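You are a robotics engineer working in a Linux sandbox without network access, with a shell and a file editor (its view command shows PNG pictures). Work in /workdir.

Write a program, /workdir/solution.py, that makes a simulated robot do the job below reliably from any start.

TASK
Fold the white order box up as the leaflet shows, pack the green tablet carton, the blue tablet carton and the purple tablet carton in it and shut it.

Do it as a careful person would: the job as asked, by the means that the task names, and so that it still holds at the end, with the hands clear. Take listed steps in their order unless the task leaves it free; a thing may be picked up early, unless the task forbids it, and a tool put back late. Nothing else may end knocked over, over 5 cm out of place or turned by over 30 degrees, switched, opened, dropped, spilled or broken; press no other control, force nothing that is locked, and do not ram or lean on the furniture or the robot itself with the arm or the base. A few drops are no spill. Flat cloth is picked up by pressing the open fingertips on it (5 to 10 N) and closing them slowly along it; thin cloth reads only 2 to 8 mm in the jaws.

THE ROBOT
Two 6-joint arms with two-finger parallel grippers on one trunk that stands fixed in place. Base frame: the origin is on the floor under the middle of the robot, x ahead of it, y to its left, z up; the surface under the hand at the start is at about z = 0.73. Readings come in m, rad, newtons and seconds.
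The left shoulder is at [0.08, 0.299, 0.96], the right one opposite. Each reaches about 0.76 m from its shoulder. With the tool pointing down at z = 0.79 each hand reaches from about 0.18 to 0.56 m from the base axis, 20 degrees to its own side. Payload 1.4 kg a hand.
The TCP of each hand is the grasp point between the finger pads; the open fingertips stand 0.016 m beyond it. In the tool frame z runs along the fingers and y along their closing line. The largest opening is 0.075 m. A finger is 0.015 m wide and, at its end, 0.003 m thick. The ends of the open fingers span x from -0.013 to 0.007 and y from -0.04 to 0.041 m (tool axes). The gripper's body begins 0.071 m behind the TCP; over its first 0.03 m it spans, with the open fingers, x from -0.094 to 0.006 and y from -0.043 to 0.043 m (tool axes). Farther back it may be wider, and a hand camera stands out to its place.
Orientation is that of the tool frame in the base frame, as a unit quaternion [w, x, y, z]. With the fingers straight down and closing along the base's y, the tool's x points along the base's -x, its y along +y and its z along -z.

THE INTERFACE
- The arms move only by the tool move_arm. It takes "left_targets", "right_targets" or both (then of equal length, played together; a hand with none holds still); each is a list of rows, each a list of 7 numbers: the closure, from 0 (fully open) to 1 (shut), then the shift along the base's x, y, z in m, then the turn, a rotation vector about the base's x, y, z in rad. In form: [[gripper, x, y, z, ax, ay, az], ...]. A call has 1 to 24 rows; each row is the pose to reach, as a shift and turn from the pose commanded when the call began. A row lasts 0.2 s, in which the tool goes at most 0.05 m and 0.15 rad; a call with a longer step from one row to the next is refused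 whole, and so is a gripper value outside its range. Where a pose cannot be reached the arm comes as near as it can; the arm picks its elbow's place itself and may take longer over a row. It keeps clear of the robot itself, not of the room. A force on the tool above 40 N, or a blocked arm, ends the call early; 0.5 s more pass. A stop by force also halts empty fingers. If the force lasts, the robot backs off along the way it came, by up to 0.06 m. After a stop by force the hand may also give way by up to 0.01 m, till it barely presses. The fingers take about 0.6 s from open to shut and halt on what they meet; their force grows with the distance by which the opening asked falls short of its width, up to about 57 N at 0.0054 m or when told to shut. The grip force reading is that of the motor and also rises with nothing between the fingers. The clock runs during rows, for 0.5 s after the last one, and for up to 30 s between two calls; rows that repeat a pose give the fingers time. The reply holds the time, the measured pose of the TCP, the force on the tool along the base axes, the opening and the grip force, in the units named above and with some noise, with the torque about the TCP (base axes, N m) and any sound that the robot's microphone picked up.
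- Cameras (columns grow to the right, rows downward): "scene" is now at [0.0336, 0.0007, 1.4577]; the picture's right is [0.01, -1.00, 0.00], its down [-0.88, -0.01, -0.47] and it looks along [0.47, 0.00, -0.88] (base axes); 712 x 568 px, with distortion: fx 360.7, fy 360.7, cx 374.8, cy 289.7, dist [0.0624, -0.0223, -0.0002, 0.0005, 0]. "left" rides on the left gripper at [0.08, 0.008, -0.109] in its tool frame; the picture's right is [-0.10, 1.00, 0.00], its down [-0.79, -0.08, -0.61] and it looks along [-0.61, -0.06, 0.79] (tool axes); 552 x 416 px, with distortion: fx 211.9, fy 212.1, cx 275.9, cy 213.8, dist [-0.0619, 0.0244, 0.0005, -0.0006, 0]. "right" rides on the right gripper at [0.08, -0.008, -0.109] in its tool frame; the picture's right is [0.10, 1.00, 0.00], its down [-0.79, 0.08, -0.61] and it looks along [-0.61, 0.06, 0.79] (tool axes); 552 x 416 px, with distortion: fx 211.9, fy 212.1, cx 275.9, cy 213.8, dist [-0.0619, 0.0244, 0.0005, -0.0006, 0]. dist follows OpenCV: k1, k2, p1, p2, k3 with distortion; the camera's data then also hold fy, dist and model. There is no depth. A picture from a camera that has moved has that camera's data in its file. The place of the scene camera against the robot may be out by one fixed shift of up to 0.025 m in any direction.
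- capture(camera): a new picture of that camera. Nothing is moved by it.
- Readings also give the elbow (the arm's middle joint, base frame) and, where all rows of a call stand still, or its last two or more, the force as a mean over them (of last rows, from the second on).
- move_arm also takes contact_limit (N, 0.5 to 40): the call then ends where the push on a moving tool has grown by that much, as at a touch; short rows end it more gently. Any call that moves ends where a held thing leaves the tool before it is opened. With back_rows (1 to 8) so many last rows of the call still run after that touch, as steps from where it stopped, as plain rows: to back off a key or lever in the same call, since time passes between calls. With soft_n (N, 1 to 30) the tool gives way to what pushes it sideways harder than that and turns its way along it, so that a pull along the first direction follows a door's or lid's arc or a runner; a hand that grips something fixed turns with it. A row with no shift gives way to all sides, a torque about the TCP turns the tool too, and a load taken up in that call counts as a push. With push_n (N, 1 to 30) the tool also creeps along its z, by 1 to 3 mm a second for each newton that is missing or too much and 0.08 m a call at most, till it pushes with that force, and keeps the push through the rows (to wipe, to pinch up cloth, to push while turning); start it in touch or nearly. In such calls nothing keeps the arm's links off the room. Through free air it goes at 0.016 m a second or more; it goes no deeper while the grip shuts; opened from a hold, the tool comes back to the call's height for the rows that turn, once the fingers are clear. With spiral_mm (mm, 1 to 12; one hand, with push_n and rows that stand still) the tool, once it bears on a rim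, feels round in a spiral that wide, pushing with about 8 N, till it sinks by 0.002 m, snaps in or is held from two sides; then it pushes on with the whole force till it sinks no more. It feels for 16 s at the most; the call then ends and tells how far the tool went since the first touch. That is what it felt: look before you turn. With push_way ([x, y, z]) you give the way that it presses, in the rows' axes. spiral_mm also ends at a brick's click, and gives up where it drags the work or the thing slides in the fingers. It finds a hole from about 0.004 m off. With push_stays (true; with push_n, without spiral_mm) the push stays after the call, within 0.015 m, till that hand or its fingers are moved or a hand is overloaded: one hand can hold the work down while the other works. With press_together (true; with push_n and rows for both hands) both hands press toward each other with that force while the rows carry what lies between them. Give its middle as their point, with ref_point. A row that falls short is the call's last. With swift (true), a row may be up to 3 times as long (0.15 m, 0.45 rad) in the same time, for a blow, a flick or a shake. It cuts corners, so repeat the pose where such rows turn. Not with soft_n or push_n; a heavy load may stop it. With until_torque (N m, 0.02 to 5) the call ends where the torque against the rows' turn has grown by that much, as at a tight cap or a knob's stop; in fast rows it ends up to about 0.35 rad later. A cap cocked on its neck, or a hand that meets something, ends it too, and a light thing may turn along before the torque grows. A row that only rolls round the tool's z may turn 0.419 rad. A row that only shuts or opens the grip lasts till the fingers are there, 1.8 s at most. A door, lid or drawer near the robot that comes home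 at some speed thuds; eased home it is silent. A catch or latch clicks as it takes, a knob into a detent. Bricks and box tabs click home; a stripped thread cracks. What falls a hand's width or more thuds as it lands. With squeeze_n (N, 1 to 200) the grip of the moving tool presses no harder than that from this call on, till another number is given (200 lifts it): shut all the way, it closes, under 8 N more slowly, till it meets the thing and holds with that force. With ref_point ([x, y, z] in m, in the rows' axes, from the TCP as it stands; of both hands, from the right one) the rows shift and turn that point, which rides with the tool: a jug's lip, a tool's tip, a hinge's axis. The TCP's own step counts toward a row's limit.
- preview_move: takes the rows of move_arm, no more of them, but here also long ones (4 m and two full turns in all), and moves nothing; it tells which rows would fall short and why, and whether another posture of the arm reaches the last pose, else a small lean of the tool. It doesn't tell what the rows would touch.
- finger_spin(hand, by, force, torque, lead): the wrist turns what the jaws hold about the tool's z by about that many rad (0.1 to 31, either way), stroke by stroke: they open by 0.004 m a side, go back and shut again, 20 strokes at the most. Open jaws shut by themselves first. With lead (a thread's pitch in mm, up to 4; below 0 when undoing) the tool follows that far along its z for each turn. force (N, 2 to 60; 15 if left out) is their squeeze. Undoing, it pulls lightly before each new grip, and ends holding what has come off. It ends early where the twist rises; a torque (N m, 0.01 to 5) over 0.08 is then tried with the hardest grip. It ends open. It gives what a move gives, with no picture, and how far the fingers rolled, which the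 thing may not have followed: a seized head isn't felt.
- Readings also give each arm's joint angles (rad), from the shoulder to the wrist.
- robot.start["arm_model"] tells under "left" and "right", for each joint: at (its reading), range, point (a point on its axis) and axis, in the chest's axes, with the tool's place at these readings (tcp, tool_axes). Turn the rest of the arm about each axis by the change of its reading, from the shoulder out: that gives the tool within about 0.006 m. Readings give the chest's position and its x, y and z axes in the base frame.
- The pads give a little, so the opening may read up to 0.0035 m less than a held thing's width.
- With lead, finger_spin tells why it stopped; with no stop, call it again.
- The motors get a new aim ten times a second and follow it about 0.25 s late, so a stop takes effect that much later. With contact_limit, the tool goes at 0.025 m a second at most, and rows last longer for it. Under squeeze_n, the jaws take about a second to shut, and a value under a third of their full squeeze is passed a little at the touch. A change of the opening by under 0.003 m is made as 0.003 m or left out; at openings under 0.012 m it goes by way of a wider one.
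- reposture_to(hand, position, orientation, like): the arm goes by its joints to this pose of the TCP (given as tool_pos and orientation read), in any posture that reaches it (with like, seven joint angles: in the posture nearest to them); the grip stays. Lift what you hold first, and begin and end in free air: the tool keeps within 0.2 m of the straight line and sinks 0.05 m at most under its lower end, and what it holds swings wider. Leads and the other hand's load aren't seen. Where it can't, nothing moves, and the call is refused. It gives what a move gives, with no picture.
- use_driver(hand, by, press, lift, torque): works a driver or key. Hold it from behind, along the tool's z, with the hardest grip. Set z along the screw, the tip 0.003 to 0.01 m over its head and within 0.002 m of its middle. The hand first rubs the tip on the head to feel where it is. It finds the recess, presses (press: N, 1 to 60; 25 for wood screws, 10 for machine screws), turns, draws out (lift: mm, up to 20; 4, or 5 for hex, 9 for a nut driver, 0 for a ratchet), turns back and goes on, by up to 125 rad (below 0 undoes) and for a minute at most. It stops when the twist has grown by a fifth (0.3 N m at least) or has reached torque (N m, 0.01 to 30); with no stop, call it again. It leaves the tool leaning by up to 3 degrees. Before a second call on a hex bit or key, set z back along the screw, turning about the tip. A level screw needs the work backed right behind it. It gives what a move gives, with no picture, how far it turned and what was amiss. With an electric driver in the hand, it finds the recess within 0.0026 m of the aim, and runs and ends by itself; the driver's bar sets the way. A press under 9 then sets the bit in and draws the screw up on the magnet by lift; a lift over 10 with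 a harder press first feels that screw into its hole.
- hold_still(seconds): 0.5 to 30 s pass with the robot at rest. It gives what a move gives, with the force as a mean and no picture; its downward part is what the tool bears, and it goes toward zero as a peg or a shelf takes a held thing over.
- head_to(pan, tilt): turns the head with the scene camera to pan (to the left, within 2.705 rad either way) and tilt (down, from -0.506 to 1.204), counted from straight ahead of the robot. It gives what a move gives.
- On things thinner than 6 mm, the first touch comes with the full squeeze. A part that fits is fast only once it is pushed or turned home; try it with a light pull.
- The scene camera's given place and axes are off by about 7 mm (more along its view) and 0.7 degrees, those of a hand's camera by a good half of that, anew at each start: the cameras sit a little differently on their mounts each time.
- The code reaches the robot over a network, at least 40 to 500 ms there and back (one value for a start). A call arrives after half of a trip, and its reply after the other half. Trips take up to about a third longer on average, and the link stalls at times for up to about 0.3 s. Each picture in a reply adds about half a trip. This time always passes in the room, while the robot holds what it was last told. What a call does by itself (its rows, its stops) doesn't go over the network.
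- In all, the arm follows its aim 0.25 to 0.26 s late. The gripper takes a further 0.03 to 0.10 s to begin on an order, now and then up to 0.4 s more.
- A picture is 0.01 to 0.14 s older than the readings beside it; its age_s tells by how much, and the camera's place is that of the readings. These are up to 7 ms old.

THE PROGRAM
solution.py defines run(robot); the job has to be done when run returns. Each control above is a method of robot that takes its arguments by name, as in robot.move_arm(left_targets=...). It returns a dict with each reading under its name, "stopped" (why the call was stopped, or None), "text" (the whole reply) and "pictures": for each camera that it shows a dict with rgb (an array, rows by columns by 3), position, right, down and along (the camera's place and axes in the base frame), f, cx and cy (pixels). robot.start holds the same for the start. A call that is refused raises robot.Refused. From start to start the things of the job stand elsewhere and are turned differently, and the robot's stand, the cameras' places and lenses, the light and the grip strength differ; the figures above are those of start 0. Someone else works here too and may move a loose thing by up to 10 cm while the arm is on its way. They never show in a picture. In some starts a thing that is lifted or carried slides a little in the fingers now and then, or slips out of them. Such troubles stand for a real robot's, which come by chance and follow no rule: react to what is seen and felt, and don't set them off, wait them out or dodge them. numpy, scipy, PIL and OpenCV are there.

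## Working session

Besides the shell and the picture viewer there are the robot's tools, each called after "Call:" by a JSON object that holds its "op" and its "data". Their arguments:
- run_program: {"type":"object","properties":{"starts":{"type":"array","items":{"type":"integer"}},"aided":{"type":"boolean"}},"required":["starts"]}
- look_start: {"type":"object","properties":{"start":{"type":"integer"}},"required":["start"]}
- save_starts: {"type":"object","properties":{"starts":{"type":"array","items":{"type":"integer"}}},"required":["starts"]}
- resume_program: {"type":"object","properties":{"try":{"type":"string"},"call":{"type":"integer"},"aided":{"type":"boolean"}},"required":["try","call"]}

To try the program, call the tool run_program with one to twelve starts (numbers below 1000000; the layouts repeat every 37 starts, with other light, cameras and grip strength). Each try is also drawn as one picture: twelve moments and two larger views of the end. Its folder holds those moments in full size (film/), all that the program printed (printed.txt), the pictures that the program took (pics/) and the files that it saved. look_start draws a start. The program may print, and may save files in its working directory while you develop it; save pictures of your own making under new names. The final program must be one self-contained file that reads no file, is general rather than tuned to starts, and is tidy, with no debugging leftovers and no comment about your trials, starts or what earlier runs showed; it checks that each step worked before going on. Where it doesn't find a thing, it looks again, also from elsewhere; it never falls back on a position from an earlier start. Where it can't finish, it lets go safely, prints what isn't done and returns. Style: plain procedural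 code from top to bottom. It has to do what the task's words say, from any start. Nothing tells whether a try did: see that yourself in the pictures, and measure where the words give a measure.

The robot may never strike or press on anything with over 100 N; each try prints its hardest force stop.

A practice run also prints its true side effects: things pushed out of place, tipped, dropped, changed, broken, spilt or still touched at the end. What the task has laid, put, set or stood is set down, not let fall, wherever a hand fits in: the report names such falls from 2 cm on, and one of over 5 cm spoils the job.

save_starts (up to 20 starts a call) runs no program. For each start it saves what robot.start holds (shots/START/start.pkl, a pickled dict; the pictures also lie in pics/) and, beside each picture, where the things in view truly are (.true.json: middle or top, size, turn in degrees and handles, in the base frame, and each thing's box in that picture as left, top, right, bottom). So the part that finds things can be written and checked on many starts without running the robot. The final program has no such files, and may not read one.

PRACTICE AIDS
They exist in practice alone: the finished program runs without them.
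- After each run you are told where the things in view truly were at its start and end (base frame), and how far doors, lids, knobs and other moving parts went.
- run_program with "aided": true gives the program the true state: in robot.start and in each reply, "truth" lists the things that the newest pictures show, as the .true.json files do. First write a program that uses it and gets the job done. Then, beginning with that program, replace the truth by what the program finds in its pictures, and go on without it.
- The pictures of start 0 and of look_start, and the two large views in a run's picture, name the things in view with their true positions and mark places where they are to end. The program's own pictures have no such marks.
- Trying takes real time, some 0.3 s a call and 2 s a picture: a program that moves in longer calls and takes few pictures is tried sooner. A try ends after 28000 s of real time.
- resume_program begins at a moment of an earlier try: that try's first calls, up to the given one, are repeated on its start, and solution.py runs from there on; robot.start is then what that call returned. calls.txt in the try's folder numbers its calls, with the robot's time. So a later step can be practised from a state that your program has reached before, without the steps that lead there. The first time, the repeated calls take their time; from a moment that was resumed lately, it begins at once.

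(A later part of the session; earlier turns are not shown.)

View /workdir/runs/098_start415/film.png

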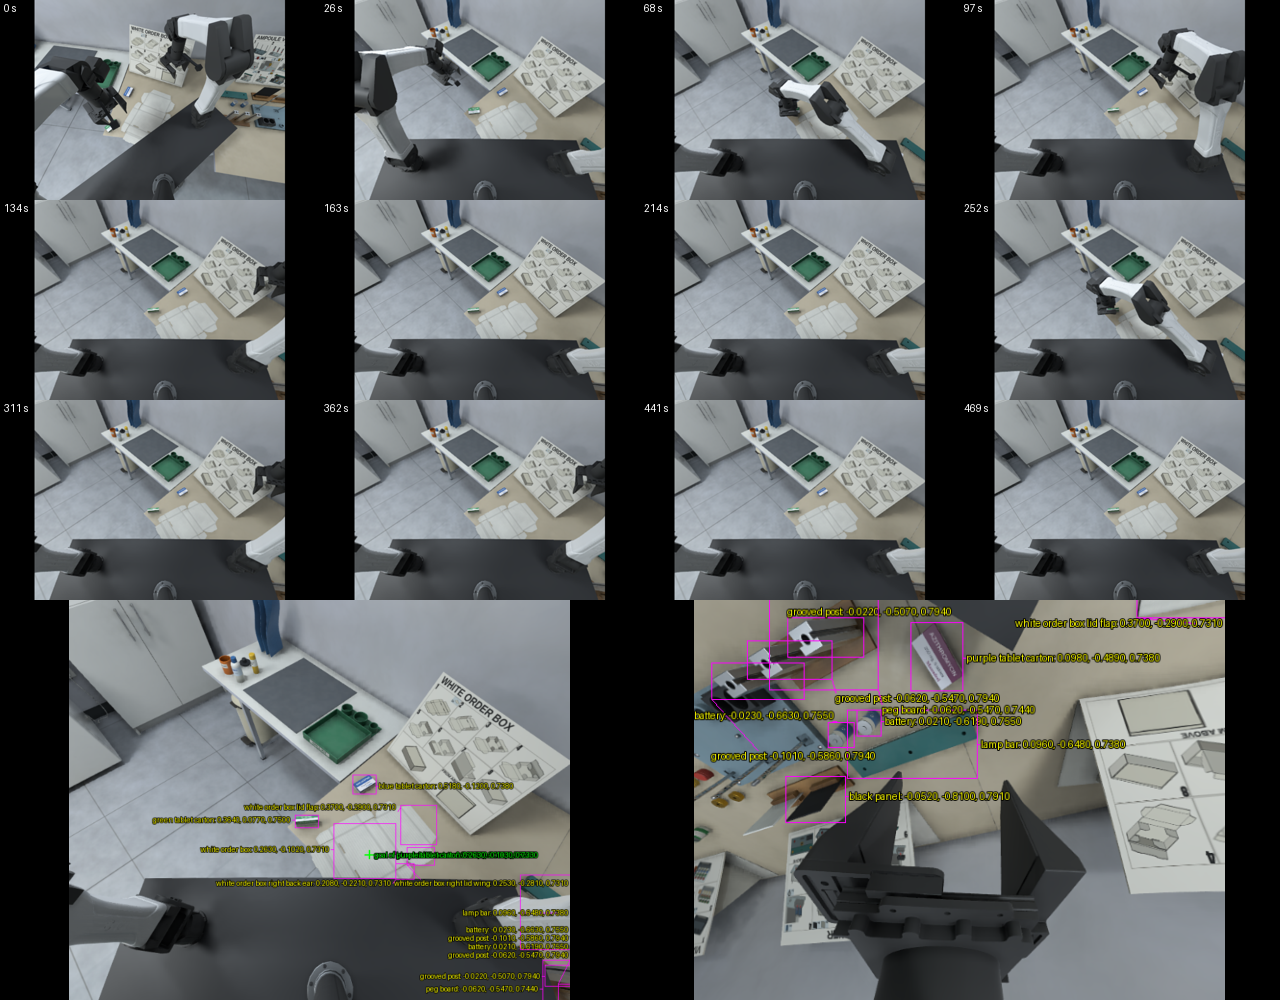

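```bash
cd /workdir && cat c6.py
```

```text
# ---------------------------------------------------------------- handling the cartons

STATION = np.array([0.39, 0])      # about where both hands can work on the box
PLACES_INSIDE = (0, -50, 50)


def carton_grip(place, facing, z, jaws):
    return straddle(crease_frame(place, (0, 0), (0, 1), facing), 0, z, 0, jaws)


def carton_outline(hand, facing, place=ORIGIN):
    return {hand: [carton_grip(place, facing, z, 60) for z in (6, 62)]}


def grip_ease(hand, places):
    """For each place, how well the hand takes a carton there, and the facing for that."""
    values = np.array([ease(carton_outline(hand, facing), places) for facing in (1, -1)])
    return values.max(0), 1 - 2 * values.argmax(0)


def take_from_memory(name):
    """Where a carton lies; it is looked for if that isn't known. From here on it no longer counts as being in the way."""
    if name in S.cartons:
        return S.cartons.pop(name)
    for view in side_views():
        inside_box = [(place_inside(S.mean[BOX], x, 1), 0.03) for x in PLACES_INSIDE if 'front' in S.done]
        for centre, reach in [(np.array([0.4, 0, 0]), 0.6), (view.at * [1, 1, 0], 0.25)] + inside_box:
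            place = find_carton(view, name, centre, reach)
            if place is not None:
                if look_up(S.footing, place[None]) < 0:
                    S.cartons[name] = place
                    survey(view, S.map)
                return S.cartons.pop(name, place)
    raise Stuck(f"the {name} carton can't be seen")


def place_inside(box, x, end):
    return np.r_[on_box(box, x, 5, 0)[:2], box[2] + 90 * end]


def lies_on_another(place):
    """Whether a carton reaches over a packed one, as it may after slipping from the jaws."""
    x, y, _ = np.transpose([in_box_frame(on_box(place, along, across, 0)) for along in (-30, 0, 30) for across in (-14, 14)])
    return any(((abs(x - taken) < 20) & (abs(y - 5) < 36)).any() for taken in S.packed)


def lies_inside(place):
    x, y, degrees = in_box_frame(place)
    return (abs(x) < 12 or 35 < abs(x) < 60) and -7 < y < 20 and abs(abs(degrees) - 90) < 12 and not lies_on_another(place)


def lay_flat(hand, place):
    """Tip a carton that stands on its side toward where there is more room; gives about where it lies then."""
    if over_box(place):
        side = min((1, -1), key=lambda side: np.linalg.norm(on_box(place, 0, 30 * side, 0)[:2] - S.mean[:2]))
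    else:
        side = max((1, -1), key=lambda side: free_table(on_box(place, 0, 45 * side, 0)[None], True)[0])
    above, *stroke = (waypoint(on_box(place, 0, y * side, z), S.aim[hand].R, 0)
                      for y, z in ((-26, 65), (-26, 30), (22, 30), (22, 65)))
    go(hand, above, above, above, free=True)
    settle(hand, 0.004)
    go(hand, *stroke, step=0.008)
    return np.r_[on_box(place, 0, 28 * side, 0)[:2], place[2]]


def see_carton(hand, name, place, goal, swing=30):
    """Bring the hand to the goal near a carton and find the carton from there, lying flat."""
    travel(hand, goal)
    view = picture(hand)
    view.at = view.at - CARTON_TOP * UP * lies_on_another(place)
    seen = find_carton(view, name, place, 0.03, swing)
    if seen is None:
        seen = find_carton(view, name, place, 0.14)
    note('carton', name, 'q%.2f' % S.quality, seen is not None and carton_error(name, seen))  #dev
    if seen is None:
        raise Moved
    if S.on_its_side:
        note('on its side')  #dev
        S.cartons[name] = lay_flat(hand, seen) if apart(seen, place) < 0.05 else seen
        raise Moved
    return seen


def free_table(places, box):
    """How far a carton at each of the places would be from the table's edge, the box and other things."""
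    points = np.concatenate([places[..., :2], 0 * places[..., :1] + TABLE], -1)
    things = np.minimum(look_up(S.room, points), carton_distance(points)) - 0.05
    from_box = look_up(ndimage.distance_transform_edt(~covered_by(panel_corners(S.mean[BOX]))) * CELL, points) - 0.045
    return np.minimum(np.minimum(things, look_up(S.footing, points) - 0.045), from_box if box else 1)


def table_places(turns):
    return np.stack(np.meshgrid(np.arange(0.19, 0.6, 0.015), np.arange(-0.6, 0.6, 0.015), turns), -1).reshape(-1, 3)


def draw_nearer(name, place):
    """Drag a carton that no hand can grip to where one can, or else a part of the way."""
    leanings = np.array([about(UP, a) @ about([0, 1, 0], lean) @ about(UP, b - a) @ DOWN
                         for lean in (8, 16, 24, 34, 44, 54) for a in range(0, 360, 15) for b in range(0, 360, 15)])
    top = np.array([0, 0, 1000 * CARTON_TOP])
    hand = max(HANDS, key=lambda hand: drag_ease(hand, on_box(place, *top), leanings).max())
    leanings = leanings[np.argsort(-drag_ease(hand, on_box(place, *top), leanings))[:500]]
    goals = table_places([place[2]])
    goals = goals[(np.linalg.norm(goals - place, axis=1) > 0.03) & (free_table(goals, False) > 0)]
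    cost = np.linalg.norm(goals - place, axis=1)
    cost += 20 * np.maximum(-free_table(np.linspace(place, goals, 12)[2:], True), 0).mean(0)
    cost += 0.1 * np.minimum(lack(grip_ease(hand, goals)[0]), 4)
    best = np.argsort(cost)[:40]
    eases = np.array([np.min([drag_ease(hand, on_box(each, *top), leanings) for each in np.linspace(place, goal, 4)], 0)
                      for goal in goals[best]])
    if not (eases > -0.1).any():                  # the map overstates what stands about, so it may be grazed
        raise Stuck(f"the {name} carton is out of reach")
    worth = np.minimum(eases, AMPLE) + 3 * np.minimum(eases, 0.05) - 0.1 * leanings[:, 2, 2] - 0.5 * cost[best, None]
    worth -= 0.05 * sum((leanings * R).sum((1, 2)) > 2.8 for R in S.drawn_with[name])      # another try, another hand pose
    i, j = np.unravel_index(worth.argmax(), worth.shape)
    goal, R = goals[best[i]], leanings[j]
    S.drawn_with[name].append(R)
    note('draw', name, hand, goal.round(2), round(cost[best[i]], 2), round(eases[i, j], 2), R[:, 2].round(2), R[:, 0].round(2))  #dev
    rest(other(hand))
    seen = see_carton(hand, name, place, waypoint(on_box(place, *top) + 0.07 * UP, R, 0))
    if apart(seen, place) < 0.04:
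        drag(hand, np.array([on_box(p, *top) for p in np.linspace(seen, goal, 8)]), np.array([R] * 8))
        seen = see_carton(hand, name, np.r_[goal[:2], seen[2]], S.aim[hand])
    S.cartons[name] = seen
    raise Moved


def pick_up(hand, name, place, facing):
    rest(other(hand))
    high, swing, jaws = (75, 180, 50) if over_box(place) else (62, 30, 60)
    seen = see_carton(hand, name, place, carton_grip(place, facing, high, OPEN), swing)
    if apart(seen, place) > 0.035:
        S.cartons[name] = seen
        raise Moved
    z = 6 + 3 * over_box(seen) + 13 * lies_on_another(seen)
    go(hand, carton_grip(seen, facing, high, jaws), carton_grip(seen, facing, z + 24, jaws), free=True)
    settle(hand)
    go(hand, carton_grip(seen, facing, z, jaws), step=0.008)
    if not 34 < grip(hand, S.aim[hand], 25) < 44:
        raise Halted
    go(hand, raised(S.aim[hand], 0.028))


def carry(hand, goal):
    """Take the held carton to the goal waypoint by the lowest route that keeps clear of everything."""
    start, things = S.aim[hand], box_points(S.mean[BOX])
    things = np.vstack([things, [on_box(c, x, 0, 20) for c in S.cartons.values() for x in (-25, 25)] or things])
    detours = [[changed(end, p=np.array([x, y, start.p[2]]))] for x in (0.25, 0.28, 0.31)
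               for y in np.linspace(start.p[1], goal.p[1], 5) for end in (start, goal)]
    routes = []
    for detour in [[]] + detours:
        p, R = joint_route(hand, *(joints_for(hand, w.p, w.R) for w in [start, *detour, goal]))
        below = ((np.linalg.norm(p[:, None, :2] - things[:, :2], axis=-1) < 0.075) * (things[:, 2] - TABLE)).max(1)
        p[:, 2] = TABLE + TIP[2] + np.maximum(below + 0.022, 0.035)
        centres, radii = spheres(hand, p, R, 40)
        clear = [np.minimum((look_up(S.room, centres + height * UP) - radii).min(-1),
                            look_up(S.room, p + height * UP) - 0.03) > 0.012 for height in HEIGHTS]
        p[:, 2] = ndimage.maximum_filter1d(p[:, 2] + HEIGHTS[np.argmax(clear, 0)], 3)
        room = min(joint_margin(joints_for(hand, p, R)).min() - 0.05, from_plate(*spheres(hand, p, R, 40)).min(),
                   look_up(S.footing, p).min())
        if room > 0.01 or not detour:
            routes.append((p[:, 2].max() + p[:, 2].mean() + 0.001 * len(p), p, R))
    _, p, R = min(routes, key=lambda route: route[0])
    note('carry at', round((p[:, 2].max() - TABLE - TIP[2]) * 1000))  #dev
    go(hand, *[changed(start, p=p, R=R) for p, R in zip(p, R)], goal, free=True)
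    if opening(hand) < 30:
        raise Halted


def lower(hand, above, place, facing, z):
    """Lower the held carton at `above`, and at last to the place z mm over the table; tells whether it got there."""
    go(hand, carton_grip(above, facing, z + 32, 0), free=True)
    settle(hand)
    go(hand, carton_grip(above, facing, z + 11, 0), carton_grip(place, facing, z + 8, 0),
       carton_grip(place, facing, z + 4, 0), step=0.008)
    note('lowered', round(1000 * (pose(hand)[0][2] - S.aim[hand].p[2])))  #dev
    return pose(hand)[0][2] - S.aim[hand].p[2] < 0.008


def release(hand, jaws):
    here = changed(S.aim[hand], jaws=jaws)
    go(hand, here, here, here, raised(here, 0.055), raised(here, 0.055, jaws=OPEN), squeeze_n=200)


def set_down(hand, place, facing):
    carry(hand, carton_grip(place, facing, 35, 0))
    lower(hand, place, place, facing, 3 * over_box(place))
    release(hand, 45 if over_box(place) and 'front' in S.done else 60)


def out_of_the_way(places):
    """How far places are from where the blank lies and where it will be turned about."""
    return np.minimum(np.minimum(*(np.linalg.norm(places[..., :2] - centre, axis=-1) for centre in (STATION, S.mean[:2]))), 0.37)


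def park(name):
    """Move a carton one step toward a spot where it isn't in the way of the folding; tells whether it may stay."""
    place = take_from_memory(name)
    spots = table_places(np.arange(0, 180, 30))
    spots = spots[free_table(spots, False) > 0]
    eases = {hand: grip_ease(hand, spots)[0] for hand in HANDS}
    worth = {hand: out_of_the_way(spots) - 0.03 * lack(eases[hand]) - (free_table(spots, True) < 0) for hand in HANDS}
    takers = [hand for hand in HANDS if grip_ease(hand, place)[0] > ENOUGH - 0.02]
    best = max(HANDS, key=lambda hand: min(worth[hand].max(), 0.29) + 0.03 * (hand in takers))
    note('park', name, round(out_of_the_way(place), 2), takers, {h: round(worth[h].max(), 2) for h in HANDS})  #dev
    if out_of_the_way(place) > min(worth[best].max() - 0.03, 0.3) or not takers and np.linalg.norm(place[:2] - STATION) > 0.2:
        S.cartons[name] = place
        return True
    if not takers:
        draw_nearer(name, place)
    hand = best if best in takers else takers[0]
    merit = worth[hand] if hand == best else np.minimum(*eases.values())
    spot = spots[(merit - 0.2 * np.hypot(*(spots - place)[:, :2].T)).argmax()]
    facing = grip_ease(hand, place)[1][0]
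    spot[2] += 180 * (grip_ease(hand, spot)[1][0] != facing)
    note('to', hand, spot.round(2))  #dev
    pick_up(hand, name, place, facing)
    set_down(hand, spot, facing)
    S.cartons[name] = see_carton(hand, name, spot, S.aim[hand])
    return hand == best


def put_inside(hand, facing, x, end):
    """Lay the held carton in its place in the box; tells whether that could be done."""
    wide = 1.1 * x                 # coming down here, no finger lands on the middle carton
    carry(hand, carton_grip(place_inside(S.mean[BOX], wide, end), facing, 62, 0))
    for last in (False, False, False, True):
        settle(hand, 0.005)
        seen = look(picture(hand))
        above, place = (place_inside(S.mean[BOX], each, end) for each in (wide, x))
        if not seen or ease(carton_outline(hand, facing), place)[0] < 0.05:
            return False
        over = carton_grip(above, facing, 62, 0)
        near = np.linalg.norm((over.p - pose(hand)[0])[:2]) < 0.015
        go(hand, raised(S.aim[hand], 0.005), over, free=True)
        if (near or last) and (lower(hand, above, place, facing, 3) or last):
            release(hand, 45)
            return True
        go(hand, over)
        loosen(0.005, 2)


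def pack(name):
    """Move a carton one step toward its place in the box; tells whether it is seen to lie there."""
    place = take_from_memory(name)
    if not lies_inside(place):
        facings = {hand: facing[0] for hand in HANDS for value, facing in [grip_ease(hand, place)] if value > ENOUGH - 0.02}
        if not facings:
            draw_nearer(name, place)
        if not over_box(place):
            S.cartons[name] = place
        # The middle one goes in first: put in later, it would push its neighbours under the lid's wings.
        free = [x for x in PLACES_INSIDE if x not in S.packed][:2 if 0 in S.packed else 1]
        hand, x, end = bring([way(name + ' carton', None, (hand, x, end),
                                  carton_outline(hand, facings[hand], place_inside(ORIGIN, x, end)))
                              for hand in facings for x in free for end in (1, -1)]).arguments
        S.cartons.pop(name, None)
        pick_up(hand, name, place, facings[hand])
        if not put_inside(hand, facings[hand], x, end):
            set_down(hand, place, facings[hand])
            find_box()
            return False
        look(picture(hand))
        place = see_carton(hand, name, place_inside(S.mean[BOX], x, end), S.aim[hand])
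    if not lies_inside(place):
        S.cartons[name] = place
        return False
    S.packed.add(min(PLACES_INSIDE, key=lambda x: abs(x - in_box_frame(place)[0])))
    return True


def for_each_carton(step):
    for name in BANDS:
        keep_trying(lambda: step(name), 16, f"the {name} carton couldn't be moved")


# ---------------------------------------------------------------- the job

def wake(robot):
    S.robot, S.reply = robot, robot.start
    S.mean, S.cov = np.zeros(47), np.zeros((47, 47))
    S.done, S.tried, S.packed, S.cartons, S.drawn_with = set(), set(), set(), {}, {name: [] for name in BANDS}
    S.clicks, S.tucks, S.sprung, S.confirmed, S.on_its_side = 0, 0, (0, 0), False, False
    S.room, S.footing = np.ones((2, 2, 2)), np.ones((2, 2))
    expect(slice(0, 3), [0.4, 0, 0], [0.3, 0.3, 180])
    expect(SCENE, 0, [0.012] * 3 + [0.009] * 3)
    S.sent, S.aim, S.last_q, S.heading, S.lag, S.lag_cov, S.mount, S.mount_score, S.mount_looks = ({} for _ in range(9))
    for hand in HANDS:
        expect(slice(ARM[hand].start, ARM[hand].start + 6), 0, [0.007, 0.008, 0.012, 0.045, 0.03, 0.05])
        S.aim[hand], S.heading[hand] = waypoint(UP, DOWN, min(opening(hand), OPEN)), np.zeros(6)
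        S.lag[hand], S.lag_cov[hand] = USUAL_LAG, np.eye(18) * 0.004 ** 2
        guess_command(hand, read_pose(hand), 1.5)
        S.mount_score[hand], S.mount_looks[hand] = np.zeros(len(MOUNT_SHIFTS)), 0


def get_bearings():
    """Find the box, the cartons and the free table, with all three cameras agreeing on where they are."""
    rest(*HANDS)
    S.reply = S.robot.head_to(pan=0, tilt=1.05)
    for calibrated in (False, True):
        view = look(picture('scene')) if calibrated else None
        view = view or find_box()
        places = {name: find_carton(view, name, np.array([0.45, 0, 0]), 0.5) for name in BANDS}
        S.cartons = {name: place for name, place in places.items() if place is not None}
        survey(view)
        for hand in HANDS * (not calibrated):
            points = np.array([on_box(S.mean[BOX], 0, y, 20) for y in (-30, 20, 70, 120)])
            travel(hand, over_point(hand, points[drag_ease(hand, points).argmax()]))
            look(picture(hand))
            rest(hand)
    return True


def run(robot):
    wake(robot)
    try:
        keep_trying(get_bearings, 3, "the table couldn't be looked over")
        for_each_carton(park)
        work_through(flap_ways('right side', 'left side'), 'sides')
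        work_through(ear_ways(), 'ears')
        work_through(flap_ways('wall top') + upright_ways(), 'hem and the sides')
        work_through(front_ways(), 'front wall')
        work_through(flap_ways('right lid wing', 'left lid wing', 'lid flap'), "lid's wings and flap")
        for_each_carton(pack)
        keep_trying(shut_box, 20, "the lid didn't stay shut")
        print('The box is folded, packed and shut.')
    except (Stuck, robot.Refused) as trouble:
        let_go_of_all()
        for hand in HANDS:
            with suppress(Halted):
                rest(hand)
        print(f'Not finished: {trouble}. The box is not shut and holds {len(S.packed)} of the 3 cartons.')
```

```bash
cd /workdir && ls runs/098_start415/pics | grep png | tr '\n' ' '; echo; cut -c1-150 runs/098_start415/calls.txt | sed -n 1,110p; cat sh.py
```

```text
000_left.png 000_right.png 000_scene.png 008_scene.png 013_left.png 020_right.png 024_scene.png 029_right.png 043_scene.png 048_right.png 053_scene.png 058_right.png 063_scene.png 068_right.png 073_scene.png 079_right.png 084_scene.png 090_right.png 095_scene.png 100_right.png 105_scene.png 111_right.png 115_scene.png 120_right.png 125_scene.png 130_right.png 135_scene.png 139_right.png 144_scene.png 149_right.png 154_scene.png 158_right.png 163_scene.png 168_right.png 173_scene.png 177_right.png 182_scene.png 187_right.png 
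1 5.5 s move_arm
2 6.7 s move_arm
3 11.0 s move_arm
4 12.7 s head_to
5 13.9 s hold_still
6 14.1 s capture
7 25.5 s move_arm
8 29.0 s move_arm
9 30.2 s hold_still
10 30.4 s capture
11 36.6 s move_arm
12 40.1 s move_arm
13 43.4 s move_arm
14 44.6 s hold_still
15 44.8 s capture
16 48.9 s move_arm
17 50.1 s hold_still
18 50.3 s capture
19 61.2 s move_arm
20 64.3 s move_arm
21 65.6 s hold_still
22 65.8 s capture
23 68.1 s move_arm
24 69.0 s move_arm
25 69.9 s move_arm
26 71.5 s move_arm
27 74.6 s move_arm
28 76.3 s hold_still
29 77.8 s move_arm
30 83.4 s move_arm
31 86.8 s move_arm
32 88.0 s hold_still
33 88.3 s capture
34 96.7 s move_arm
35 100.0 s move_arm
36 101.2 s hold_still
37 101.4 s capture
38 108.8 s move_arm
39 112.3 s move_arm
40 113.5 s hold_still
41 113.7 s capture
42 121.9 s move_arm
43 125.2 s move_arm
44 126.4 s hold_still
45 126.6 s capture
46 133.9 s move_arm
47 137.2 s move_arm
48 138.4 s hold_still
49 138.6 s capture
50 146.8 s move_arm
51 150.1 s move_arm
52 151.2 s hold_still
53 151.5 s capture
54 158.7 s move_arm
55 161.8 s move_arm
56 163.1 s hold_still
57 163.3 s capture
58 171.5 s move_arm
59 174.2 s move_arm
60 175.4 s move_arm
61 176.6 s hold_still
62 176.8 s capture
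63 184.2 s move_arm
64 187.5 s move_arm
65 188.7 s hold_still
66 188.9 s capture
67 197.1 s move_arm
68 199.0 s move_arm
69 200.9 s move_arm
70 202.1 s hold_still
71 202.3 s capture
72 209.7 s move_arm
73 213.0 s move_arm
74 214.2 s hold_still
75 214.4 s capture
76 222.6 s move_arm
77 225.8 s move_arm
78 227.0 s hold_still
79 227.2 s capture
80 234.5 s move_arm
81 237.8 s move_arm
82 239.0 s hold_still
83 239.3 s capture
84 247.4 s move_arm
85 249.1 s move_arm
86 251.3 s move_arm
87 252.5 s hold_still
88 252.7 s capture
89 259.7 s move_arm
90 263.1 s move_arm
91 264.2 s hold_still
92 264.5 s capture
93 272.7 s move_arm
94 273.6 s move_arm
95 276.5 s move_arm
96 277.8 s hold_still
97 277.9 s capture
98 285.2 s move_arm
99 288.5 s move_arm
100 289.7 s hold_still
101 289.9 s capture
102 298.2 s move_arm
103 300.1 s move_arm
104 302.1 s move_arm
105 303.3 s hold_still
106 303.5 s capture
107 310.8 s move_arm
108 314.1 s move_arm
109 315.3 s hold_still
110 315.5 s capture
import sys,glob,os,cv2,numpy as np
run=sys.argv[1]; n=int(sys.argv[2]); ims=[]
for a in sys.argv[3:]:
    f=glob.glob(f'/workdir/runs/{run}/pics/{int(a):03d}_*.png')[0]; im=cv2.imread(f); im=cv2.resize(im,(552,416)); cv2.putText(im,os.path.basename(f),(5,15),0,.5,(0,0,255),1); ims.append(im)
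ims+=[ims[0]*0]*(-len(ims)%n)
if os.path.exists('/workdir/pics/v1.png'): os.remove('/workdir/pics/v1.png')
cv2.imwrite('/workdir/pics/v1.png',np.vstack([np.hstack(ims[i:i+n]) for i in range(0,len(ims),n)]))
```

```bash
cd /workdir && cat c3.py
```

```text
# ---------------------------------------------------------------- the cartons in a picture

# The colours of the cartons' bands, the table and the box's inside against the white of a label (logs of red, green and blue).
BANDS = {'green': (-0.78, -0.32, -0.61), 'blue': (-0.8, -0.53, -0.21), 'purple': (-0.4, -0.8, -0.57)}
BEIGE, SHADED_CARD = (-0.28, -0.34, -0.49), (-0.5, -0.5, -0.53)
CARTON_TOP = 0.017
FLAT, ON_ITS_SIDE = (20, CARTON_TOP), (8.5, 0.04)      # half the width (mm) and the height of a carton's top


def tone(log_rgb):
    """A colour with most of its brightness taken out."""
    return np.float32(log_rgb - 0.75 * np.mean(log_rgb, -1, keepdims=True))


def carton_pattern(name, half, ground, window, degrees, slant, step):
    """How the carton shows on the plane of its top (half band, half label, with its sides), and which part counts."""
    pattern, mask = np.array(ground), False
    for depth, colour in ((1, (-0.6, -0.62, -0.66)), (0.5, np.add(BANDS[name], -0.4)), (0, None)):
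        x, y = np.moveaxis(((window - depth * slant) @ about(UP, degrees))[..., :2] * 1000, -1, 0)
        within = np.minimum(36 - abs(x), half - abs(y))
        on, band = (np.clip(0.5 + mm / step / 1000, 0, 1)[..., None] for mm in (within, y))
        pattern = (1 - on) * pattern + on * (colour if depth else band * BANDS[name])
        mask = mask | (within > -7 + 4 * depth)
    return tone(pattern), np.float32(mask)


def in_box_frame(place):
    """A place (x, y, turn) as seen from the box, in mm and degrees."""
    return np.r_[(place[:2] - S.mean[:2]) @ about(UP, S.mean[2])[:2, :2] * 1000, wrap(place[2] - S.mean[2])]


def over_box(place):
    x, y, _ = in_box_frame(place)
    return abs(x) < 90 and -100 < y < 200


def match_carton(view, name, shape, centre, reach, turns, step):
    """How well, and where near the centre (x, y, turn), the picture shows the carton."""
    half, height = shape
    top = ground_grid(centre, reach + 0.06, step) + height * UP
    image = sample(tone(np.log(view.rgb)), project(view, top))
    window = ground_grid((0, 0), 0.06, step)
    edge = len(window) // 2
    slant = np.clip((view.at - np.r_[centre[:2], 0]) / (view.at[2] - TABLE), -1.3, 1.3) * height
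    ground = SHADED_CARD if reach < 0.05 and over_box(centre) else BEIGE
    best = (-1, centre)
    for degrees in centre[2] + np.array(turns):
        pattern, mask = carton_pattern(name, half, ground, window, degrees, slant, step)
        pattern = (pattern - pattern[mask > 0].mean(0)) * mask[..., None]
        sums = cv2.filter2D(image, -1, mask)
        spread = cv2.filter2D(dot(image, image), -1, mask) - dot(sums, sums) / mask.sum()
        scores = 2 * cv2.matchTemplate(image, pattern, cv2.TM_CCORR) / (spread[edge:-edge, edge:-edge] + np.square(pattern).sum())
        i, j = np.unravel_index(scores.argmax(), scores.shape)
        if scores[i, j] > best[0]:
            best = (scores[i, j], np.r_[top[i + edge, j + edge, :2], degrees])
    return best


def band_shows(view, name, shape, place):
    """Whether a band of the carton's colour lies at the place, with its label beside it and an end either way."""
    half, height = shape
    patch = ground_grid((0, 0), 0.004, 0.002).reshape(-1, 3) * [1, half / 20, 0] + height * UP
    beyond = 35 + 1000 * height
    spots = [on_box(place, x, y * half / 2, 0) + patch * [long, 1, 1] @ about(UP, place[2]).T
             for x, y, long in ((0, 1, 7), (0, -1, 7), (beyond, 1, 1), (-beyond, 1, 1))]
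    band, *round_it = (sample(np.log(view.rgb), project(view, spot)).mean(0) for spot in spots)
    hue, contrast = BANDS[name] - np.mean(BANDS[name]), band - round_it
    hue, contrast = hue / np.linalg.norm(hue), contrast - contrast.mean(1, keepdims=True)
    return (contrast @ hue).min() > 0.1 and contrast[0] @ hue > 0.85 * np.linalg.norm(contrast[0])


def locate(view, name, shape, place, reach, swing):
    """How well the carton shows in that shape within a reach and a swing of the place (x, y, turn), and where."""
    for reach, swing, degrees, step in ((reach, swing, 15, 0.004), (0.024, swing, 10, 0.003), (0.005, 7, 2, 0.001)):
        score, place = match_carton(view, name, shape, place, reach, range(-swing, swing + 1, degrees), step)
    return score * band_shows(view, name, shape, place), place


def find_carton(view, name, near, reach, swing=180):
    """The carton's place (x, y, turn) within a reach and a swing of the given one, or None; notes if it stands on its side."""
    (score, place), S.on_its_side = locate(view, name, FLAT, near, reach, swing), False
    # A carton that shows poorly may have tumbled.
    for shape in [FLAT] * (swing < 180) + [ON_ITS_SIDE]:
        rival, elsewhere = locate(view, name, shape, near, reach, 180) if score < 0.75 else (0, None)
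        if rival > max(score + 0.03, 0.58):
            score, place, S.on_its_side = rival, elsewhere, shape == ON_ITS_SIDE
    S.quality = score  #dev
    return place if score > (0.65 if reach > 0.05 else 0.5) else None


# ---------------------------------------------------------------- the table and what stands on it

CELL = 0.01
GROUND = ground_grid((0.35, 0), 0.75, CELL)
HEIGHTS = np.arange(30) * CELL
TALLEST = 0.145                   # how tall a thing is taken to be if no table shows behind it


def cell_of(points):
    return (points[..., :2] - GROUND[0, 0, :2]) / CELL


def look_up(field, points):
    """The value of a map of the table (or of the room over it) at the points."""
    cells = np.concatenate([cell_of(points), (points[..., 2:3] - TABLE) / CELL][:field.ndim - 1], -1)
    return ndimage.map_coordinates(field, np.moveaxis(cells, -1, 0), order=1, mode='nearest')


def hull(cells):
    return cv2.fillConvexPoly(np.zeros(cells.shape, np.uint8), cv2.convexHull(np.argwhere(cells.T)), 1) > 0


def grown(cells, by):
    return ndimage.distance_transform_edt(~cells) <= by / CELL


def covered_by(outlines):
    cells = np.zeros(GROUND.shape[:2], np.uint8)
    for corners in outlines:
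        cv2.fillPoly(cells, [np.int32(cell_of(corners)[:, ::-1] * 16)], 1, shift=4)
    return cells > 0


def carton_corners(place):
    return np.array([on_box(place, x, y, 0) for x, y in ((36, 20), (-36, 20), (-36, -20), (36, -20))])


def survey(view, earlier=None):
    """Map from a picture how far each place is from the table's edge, and from what may stand on the table.

    With an earlier map, that one is added to: wherever either picture shows the table behind a place, nothing stands there.
    """
    known = grown(covered_by(panel_corners(S.mean[BOX])), 0.015)
    for place in S.cartons.values():
        known |= grown(covered_by([carton_corners(place)]), 0.02)
    uv = project(view, GROUND)
    colour = sample(np.log(cv2.blur(view.rgb, (3, 3))), uv)
    warm = colour[..., 0] - colour[..., 2]
    near = grown(known, 0.05) & ~known & visible(view, GROUND)
    off = colour - np.median(colour[near & (warm > np.percentile(warm[near], 85) - 0.06)], 0)
    lighter, tinted = off.mean(-1), np.linalg.norm(off - off.mean(-1, keepdims=True), axis=-1)
    seamless = cv2.morphologyEx(view.light, cv2.MORPH_CLOSE, np.ones((5, 5)))
    rough = sample(cv2.morphologyEx(seamless, cv2.MORPH_GRADIENT, np.ones((5, 5))), uv)
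    beige = visible(view, GROUND) & (tinted < 0.055) & (abs(lighter + 0.15) < 0.6)
    parts = ndimage.label(ndimage.binary_opening(beige & (rough < 0.15) | known, np.ones((3, 3))))[0]
    table = np.isin(parts, parts[known & (parts > 0)]) & ~known
    table = ndimage.binary_closing(table | known & hull(table & near), np.ones((2, 2)))
    foot = view.at * [1, 1, 0]
    along_rays = np.array([look_up(np.float32(table), foot + (GROUND - foot) * share) > 0.5 for share in np.arange(0.5, 1, 0.02)])
    things = ndimage.binary_opening(~table & ~known & hull(table) & along_rays.any(0), np.ones((2, 2)))
    hidden = np.stack([look_up(np.float32(table | known), foot + (GROUND - foot) / (1 - z / (view.at[2] - TABLE))) < 0.5
                       for z in HEIGHTS], -1)
    solid = things[..., None] & np.logical_and.accumulate(hidden, -1) & (HEIGHTS < TALLEST)
    gaudy = ~table & ~known & ((lighter > 0.03) | (tinted > 0.3)) & (GROUND[..., 0] > 0.25)
    solid[..., :4] |= ndimage.binary_opening(gaudy, np.ones((3, 3)))[..., None]
    if earlier:
        table = table | earlier.table
        solid = solid & np.logical_and.accumulate(earlier.hidden, -1) | earlier.solid & np.logical_and.accumulate(hidden, -1)
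        hidden &= earlier.hidden
    S.map = SimpleNamespace(table=table, solid=solid, hidden=hidden)
    S.room = np.float32(ndimage.distance_transform_edt(~solid) - 0.5) * CELL
    S.footing = np.float32(ndimage.distance_transform_edt(table) - ndimage.distance_transform_edt(~table)) * CELL - CELL / 2


def carton_distance(points):
    """How far the points are from the nearest carton that lies on the table."""
    distance = np.full(points.shape[:-1], 1.0)
    for place in S.cartons.values():
        beyond = abs((points - on_box(place, 0, 0, 0)) @ about(UP, place[2])) - [0.036, 0.02, CARTON_TOP]
        distance = np.minimum(distance, np.linalg.norm(np.maximum(beyond, 0), axis=-1) + np.minimum(beyond[..., :2].max(-1), 0))
    return distance
```

```bash
cd /workdir && python3 sh.py 098_start415 3 24 29 43 48 58 68
```

```text
(no output)
```

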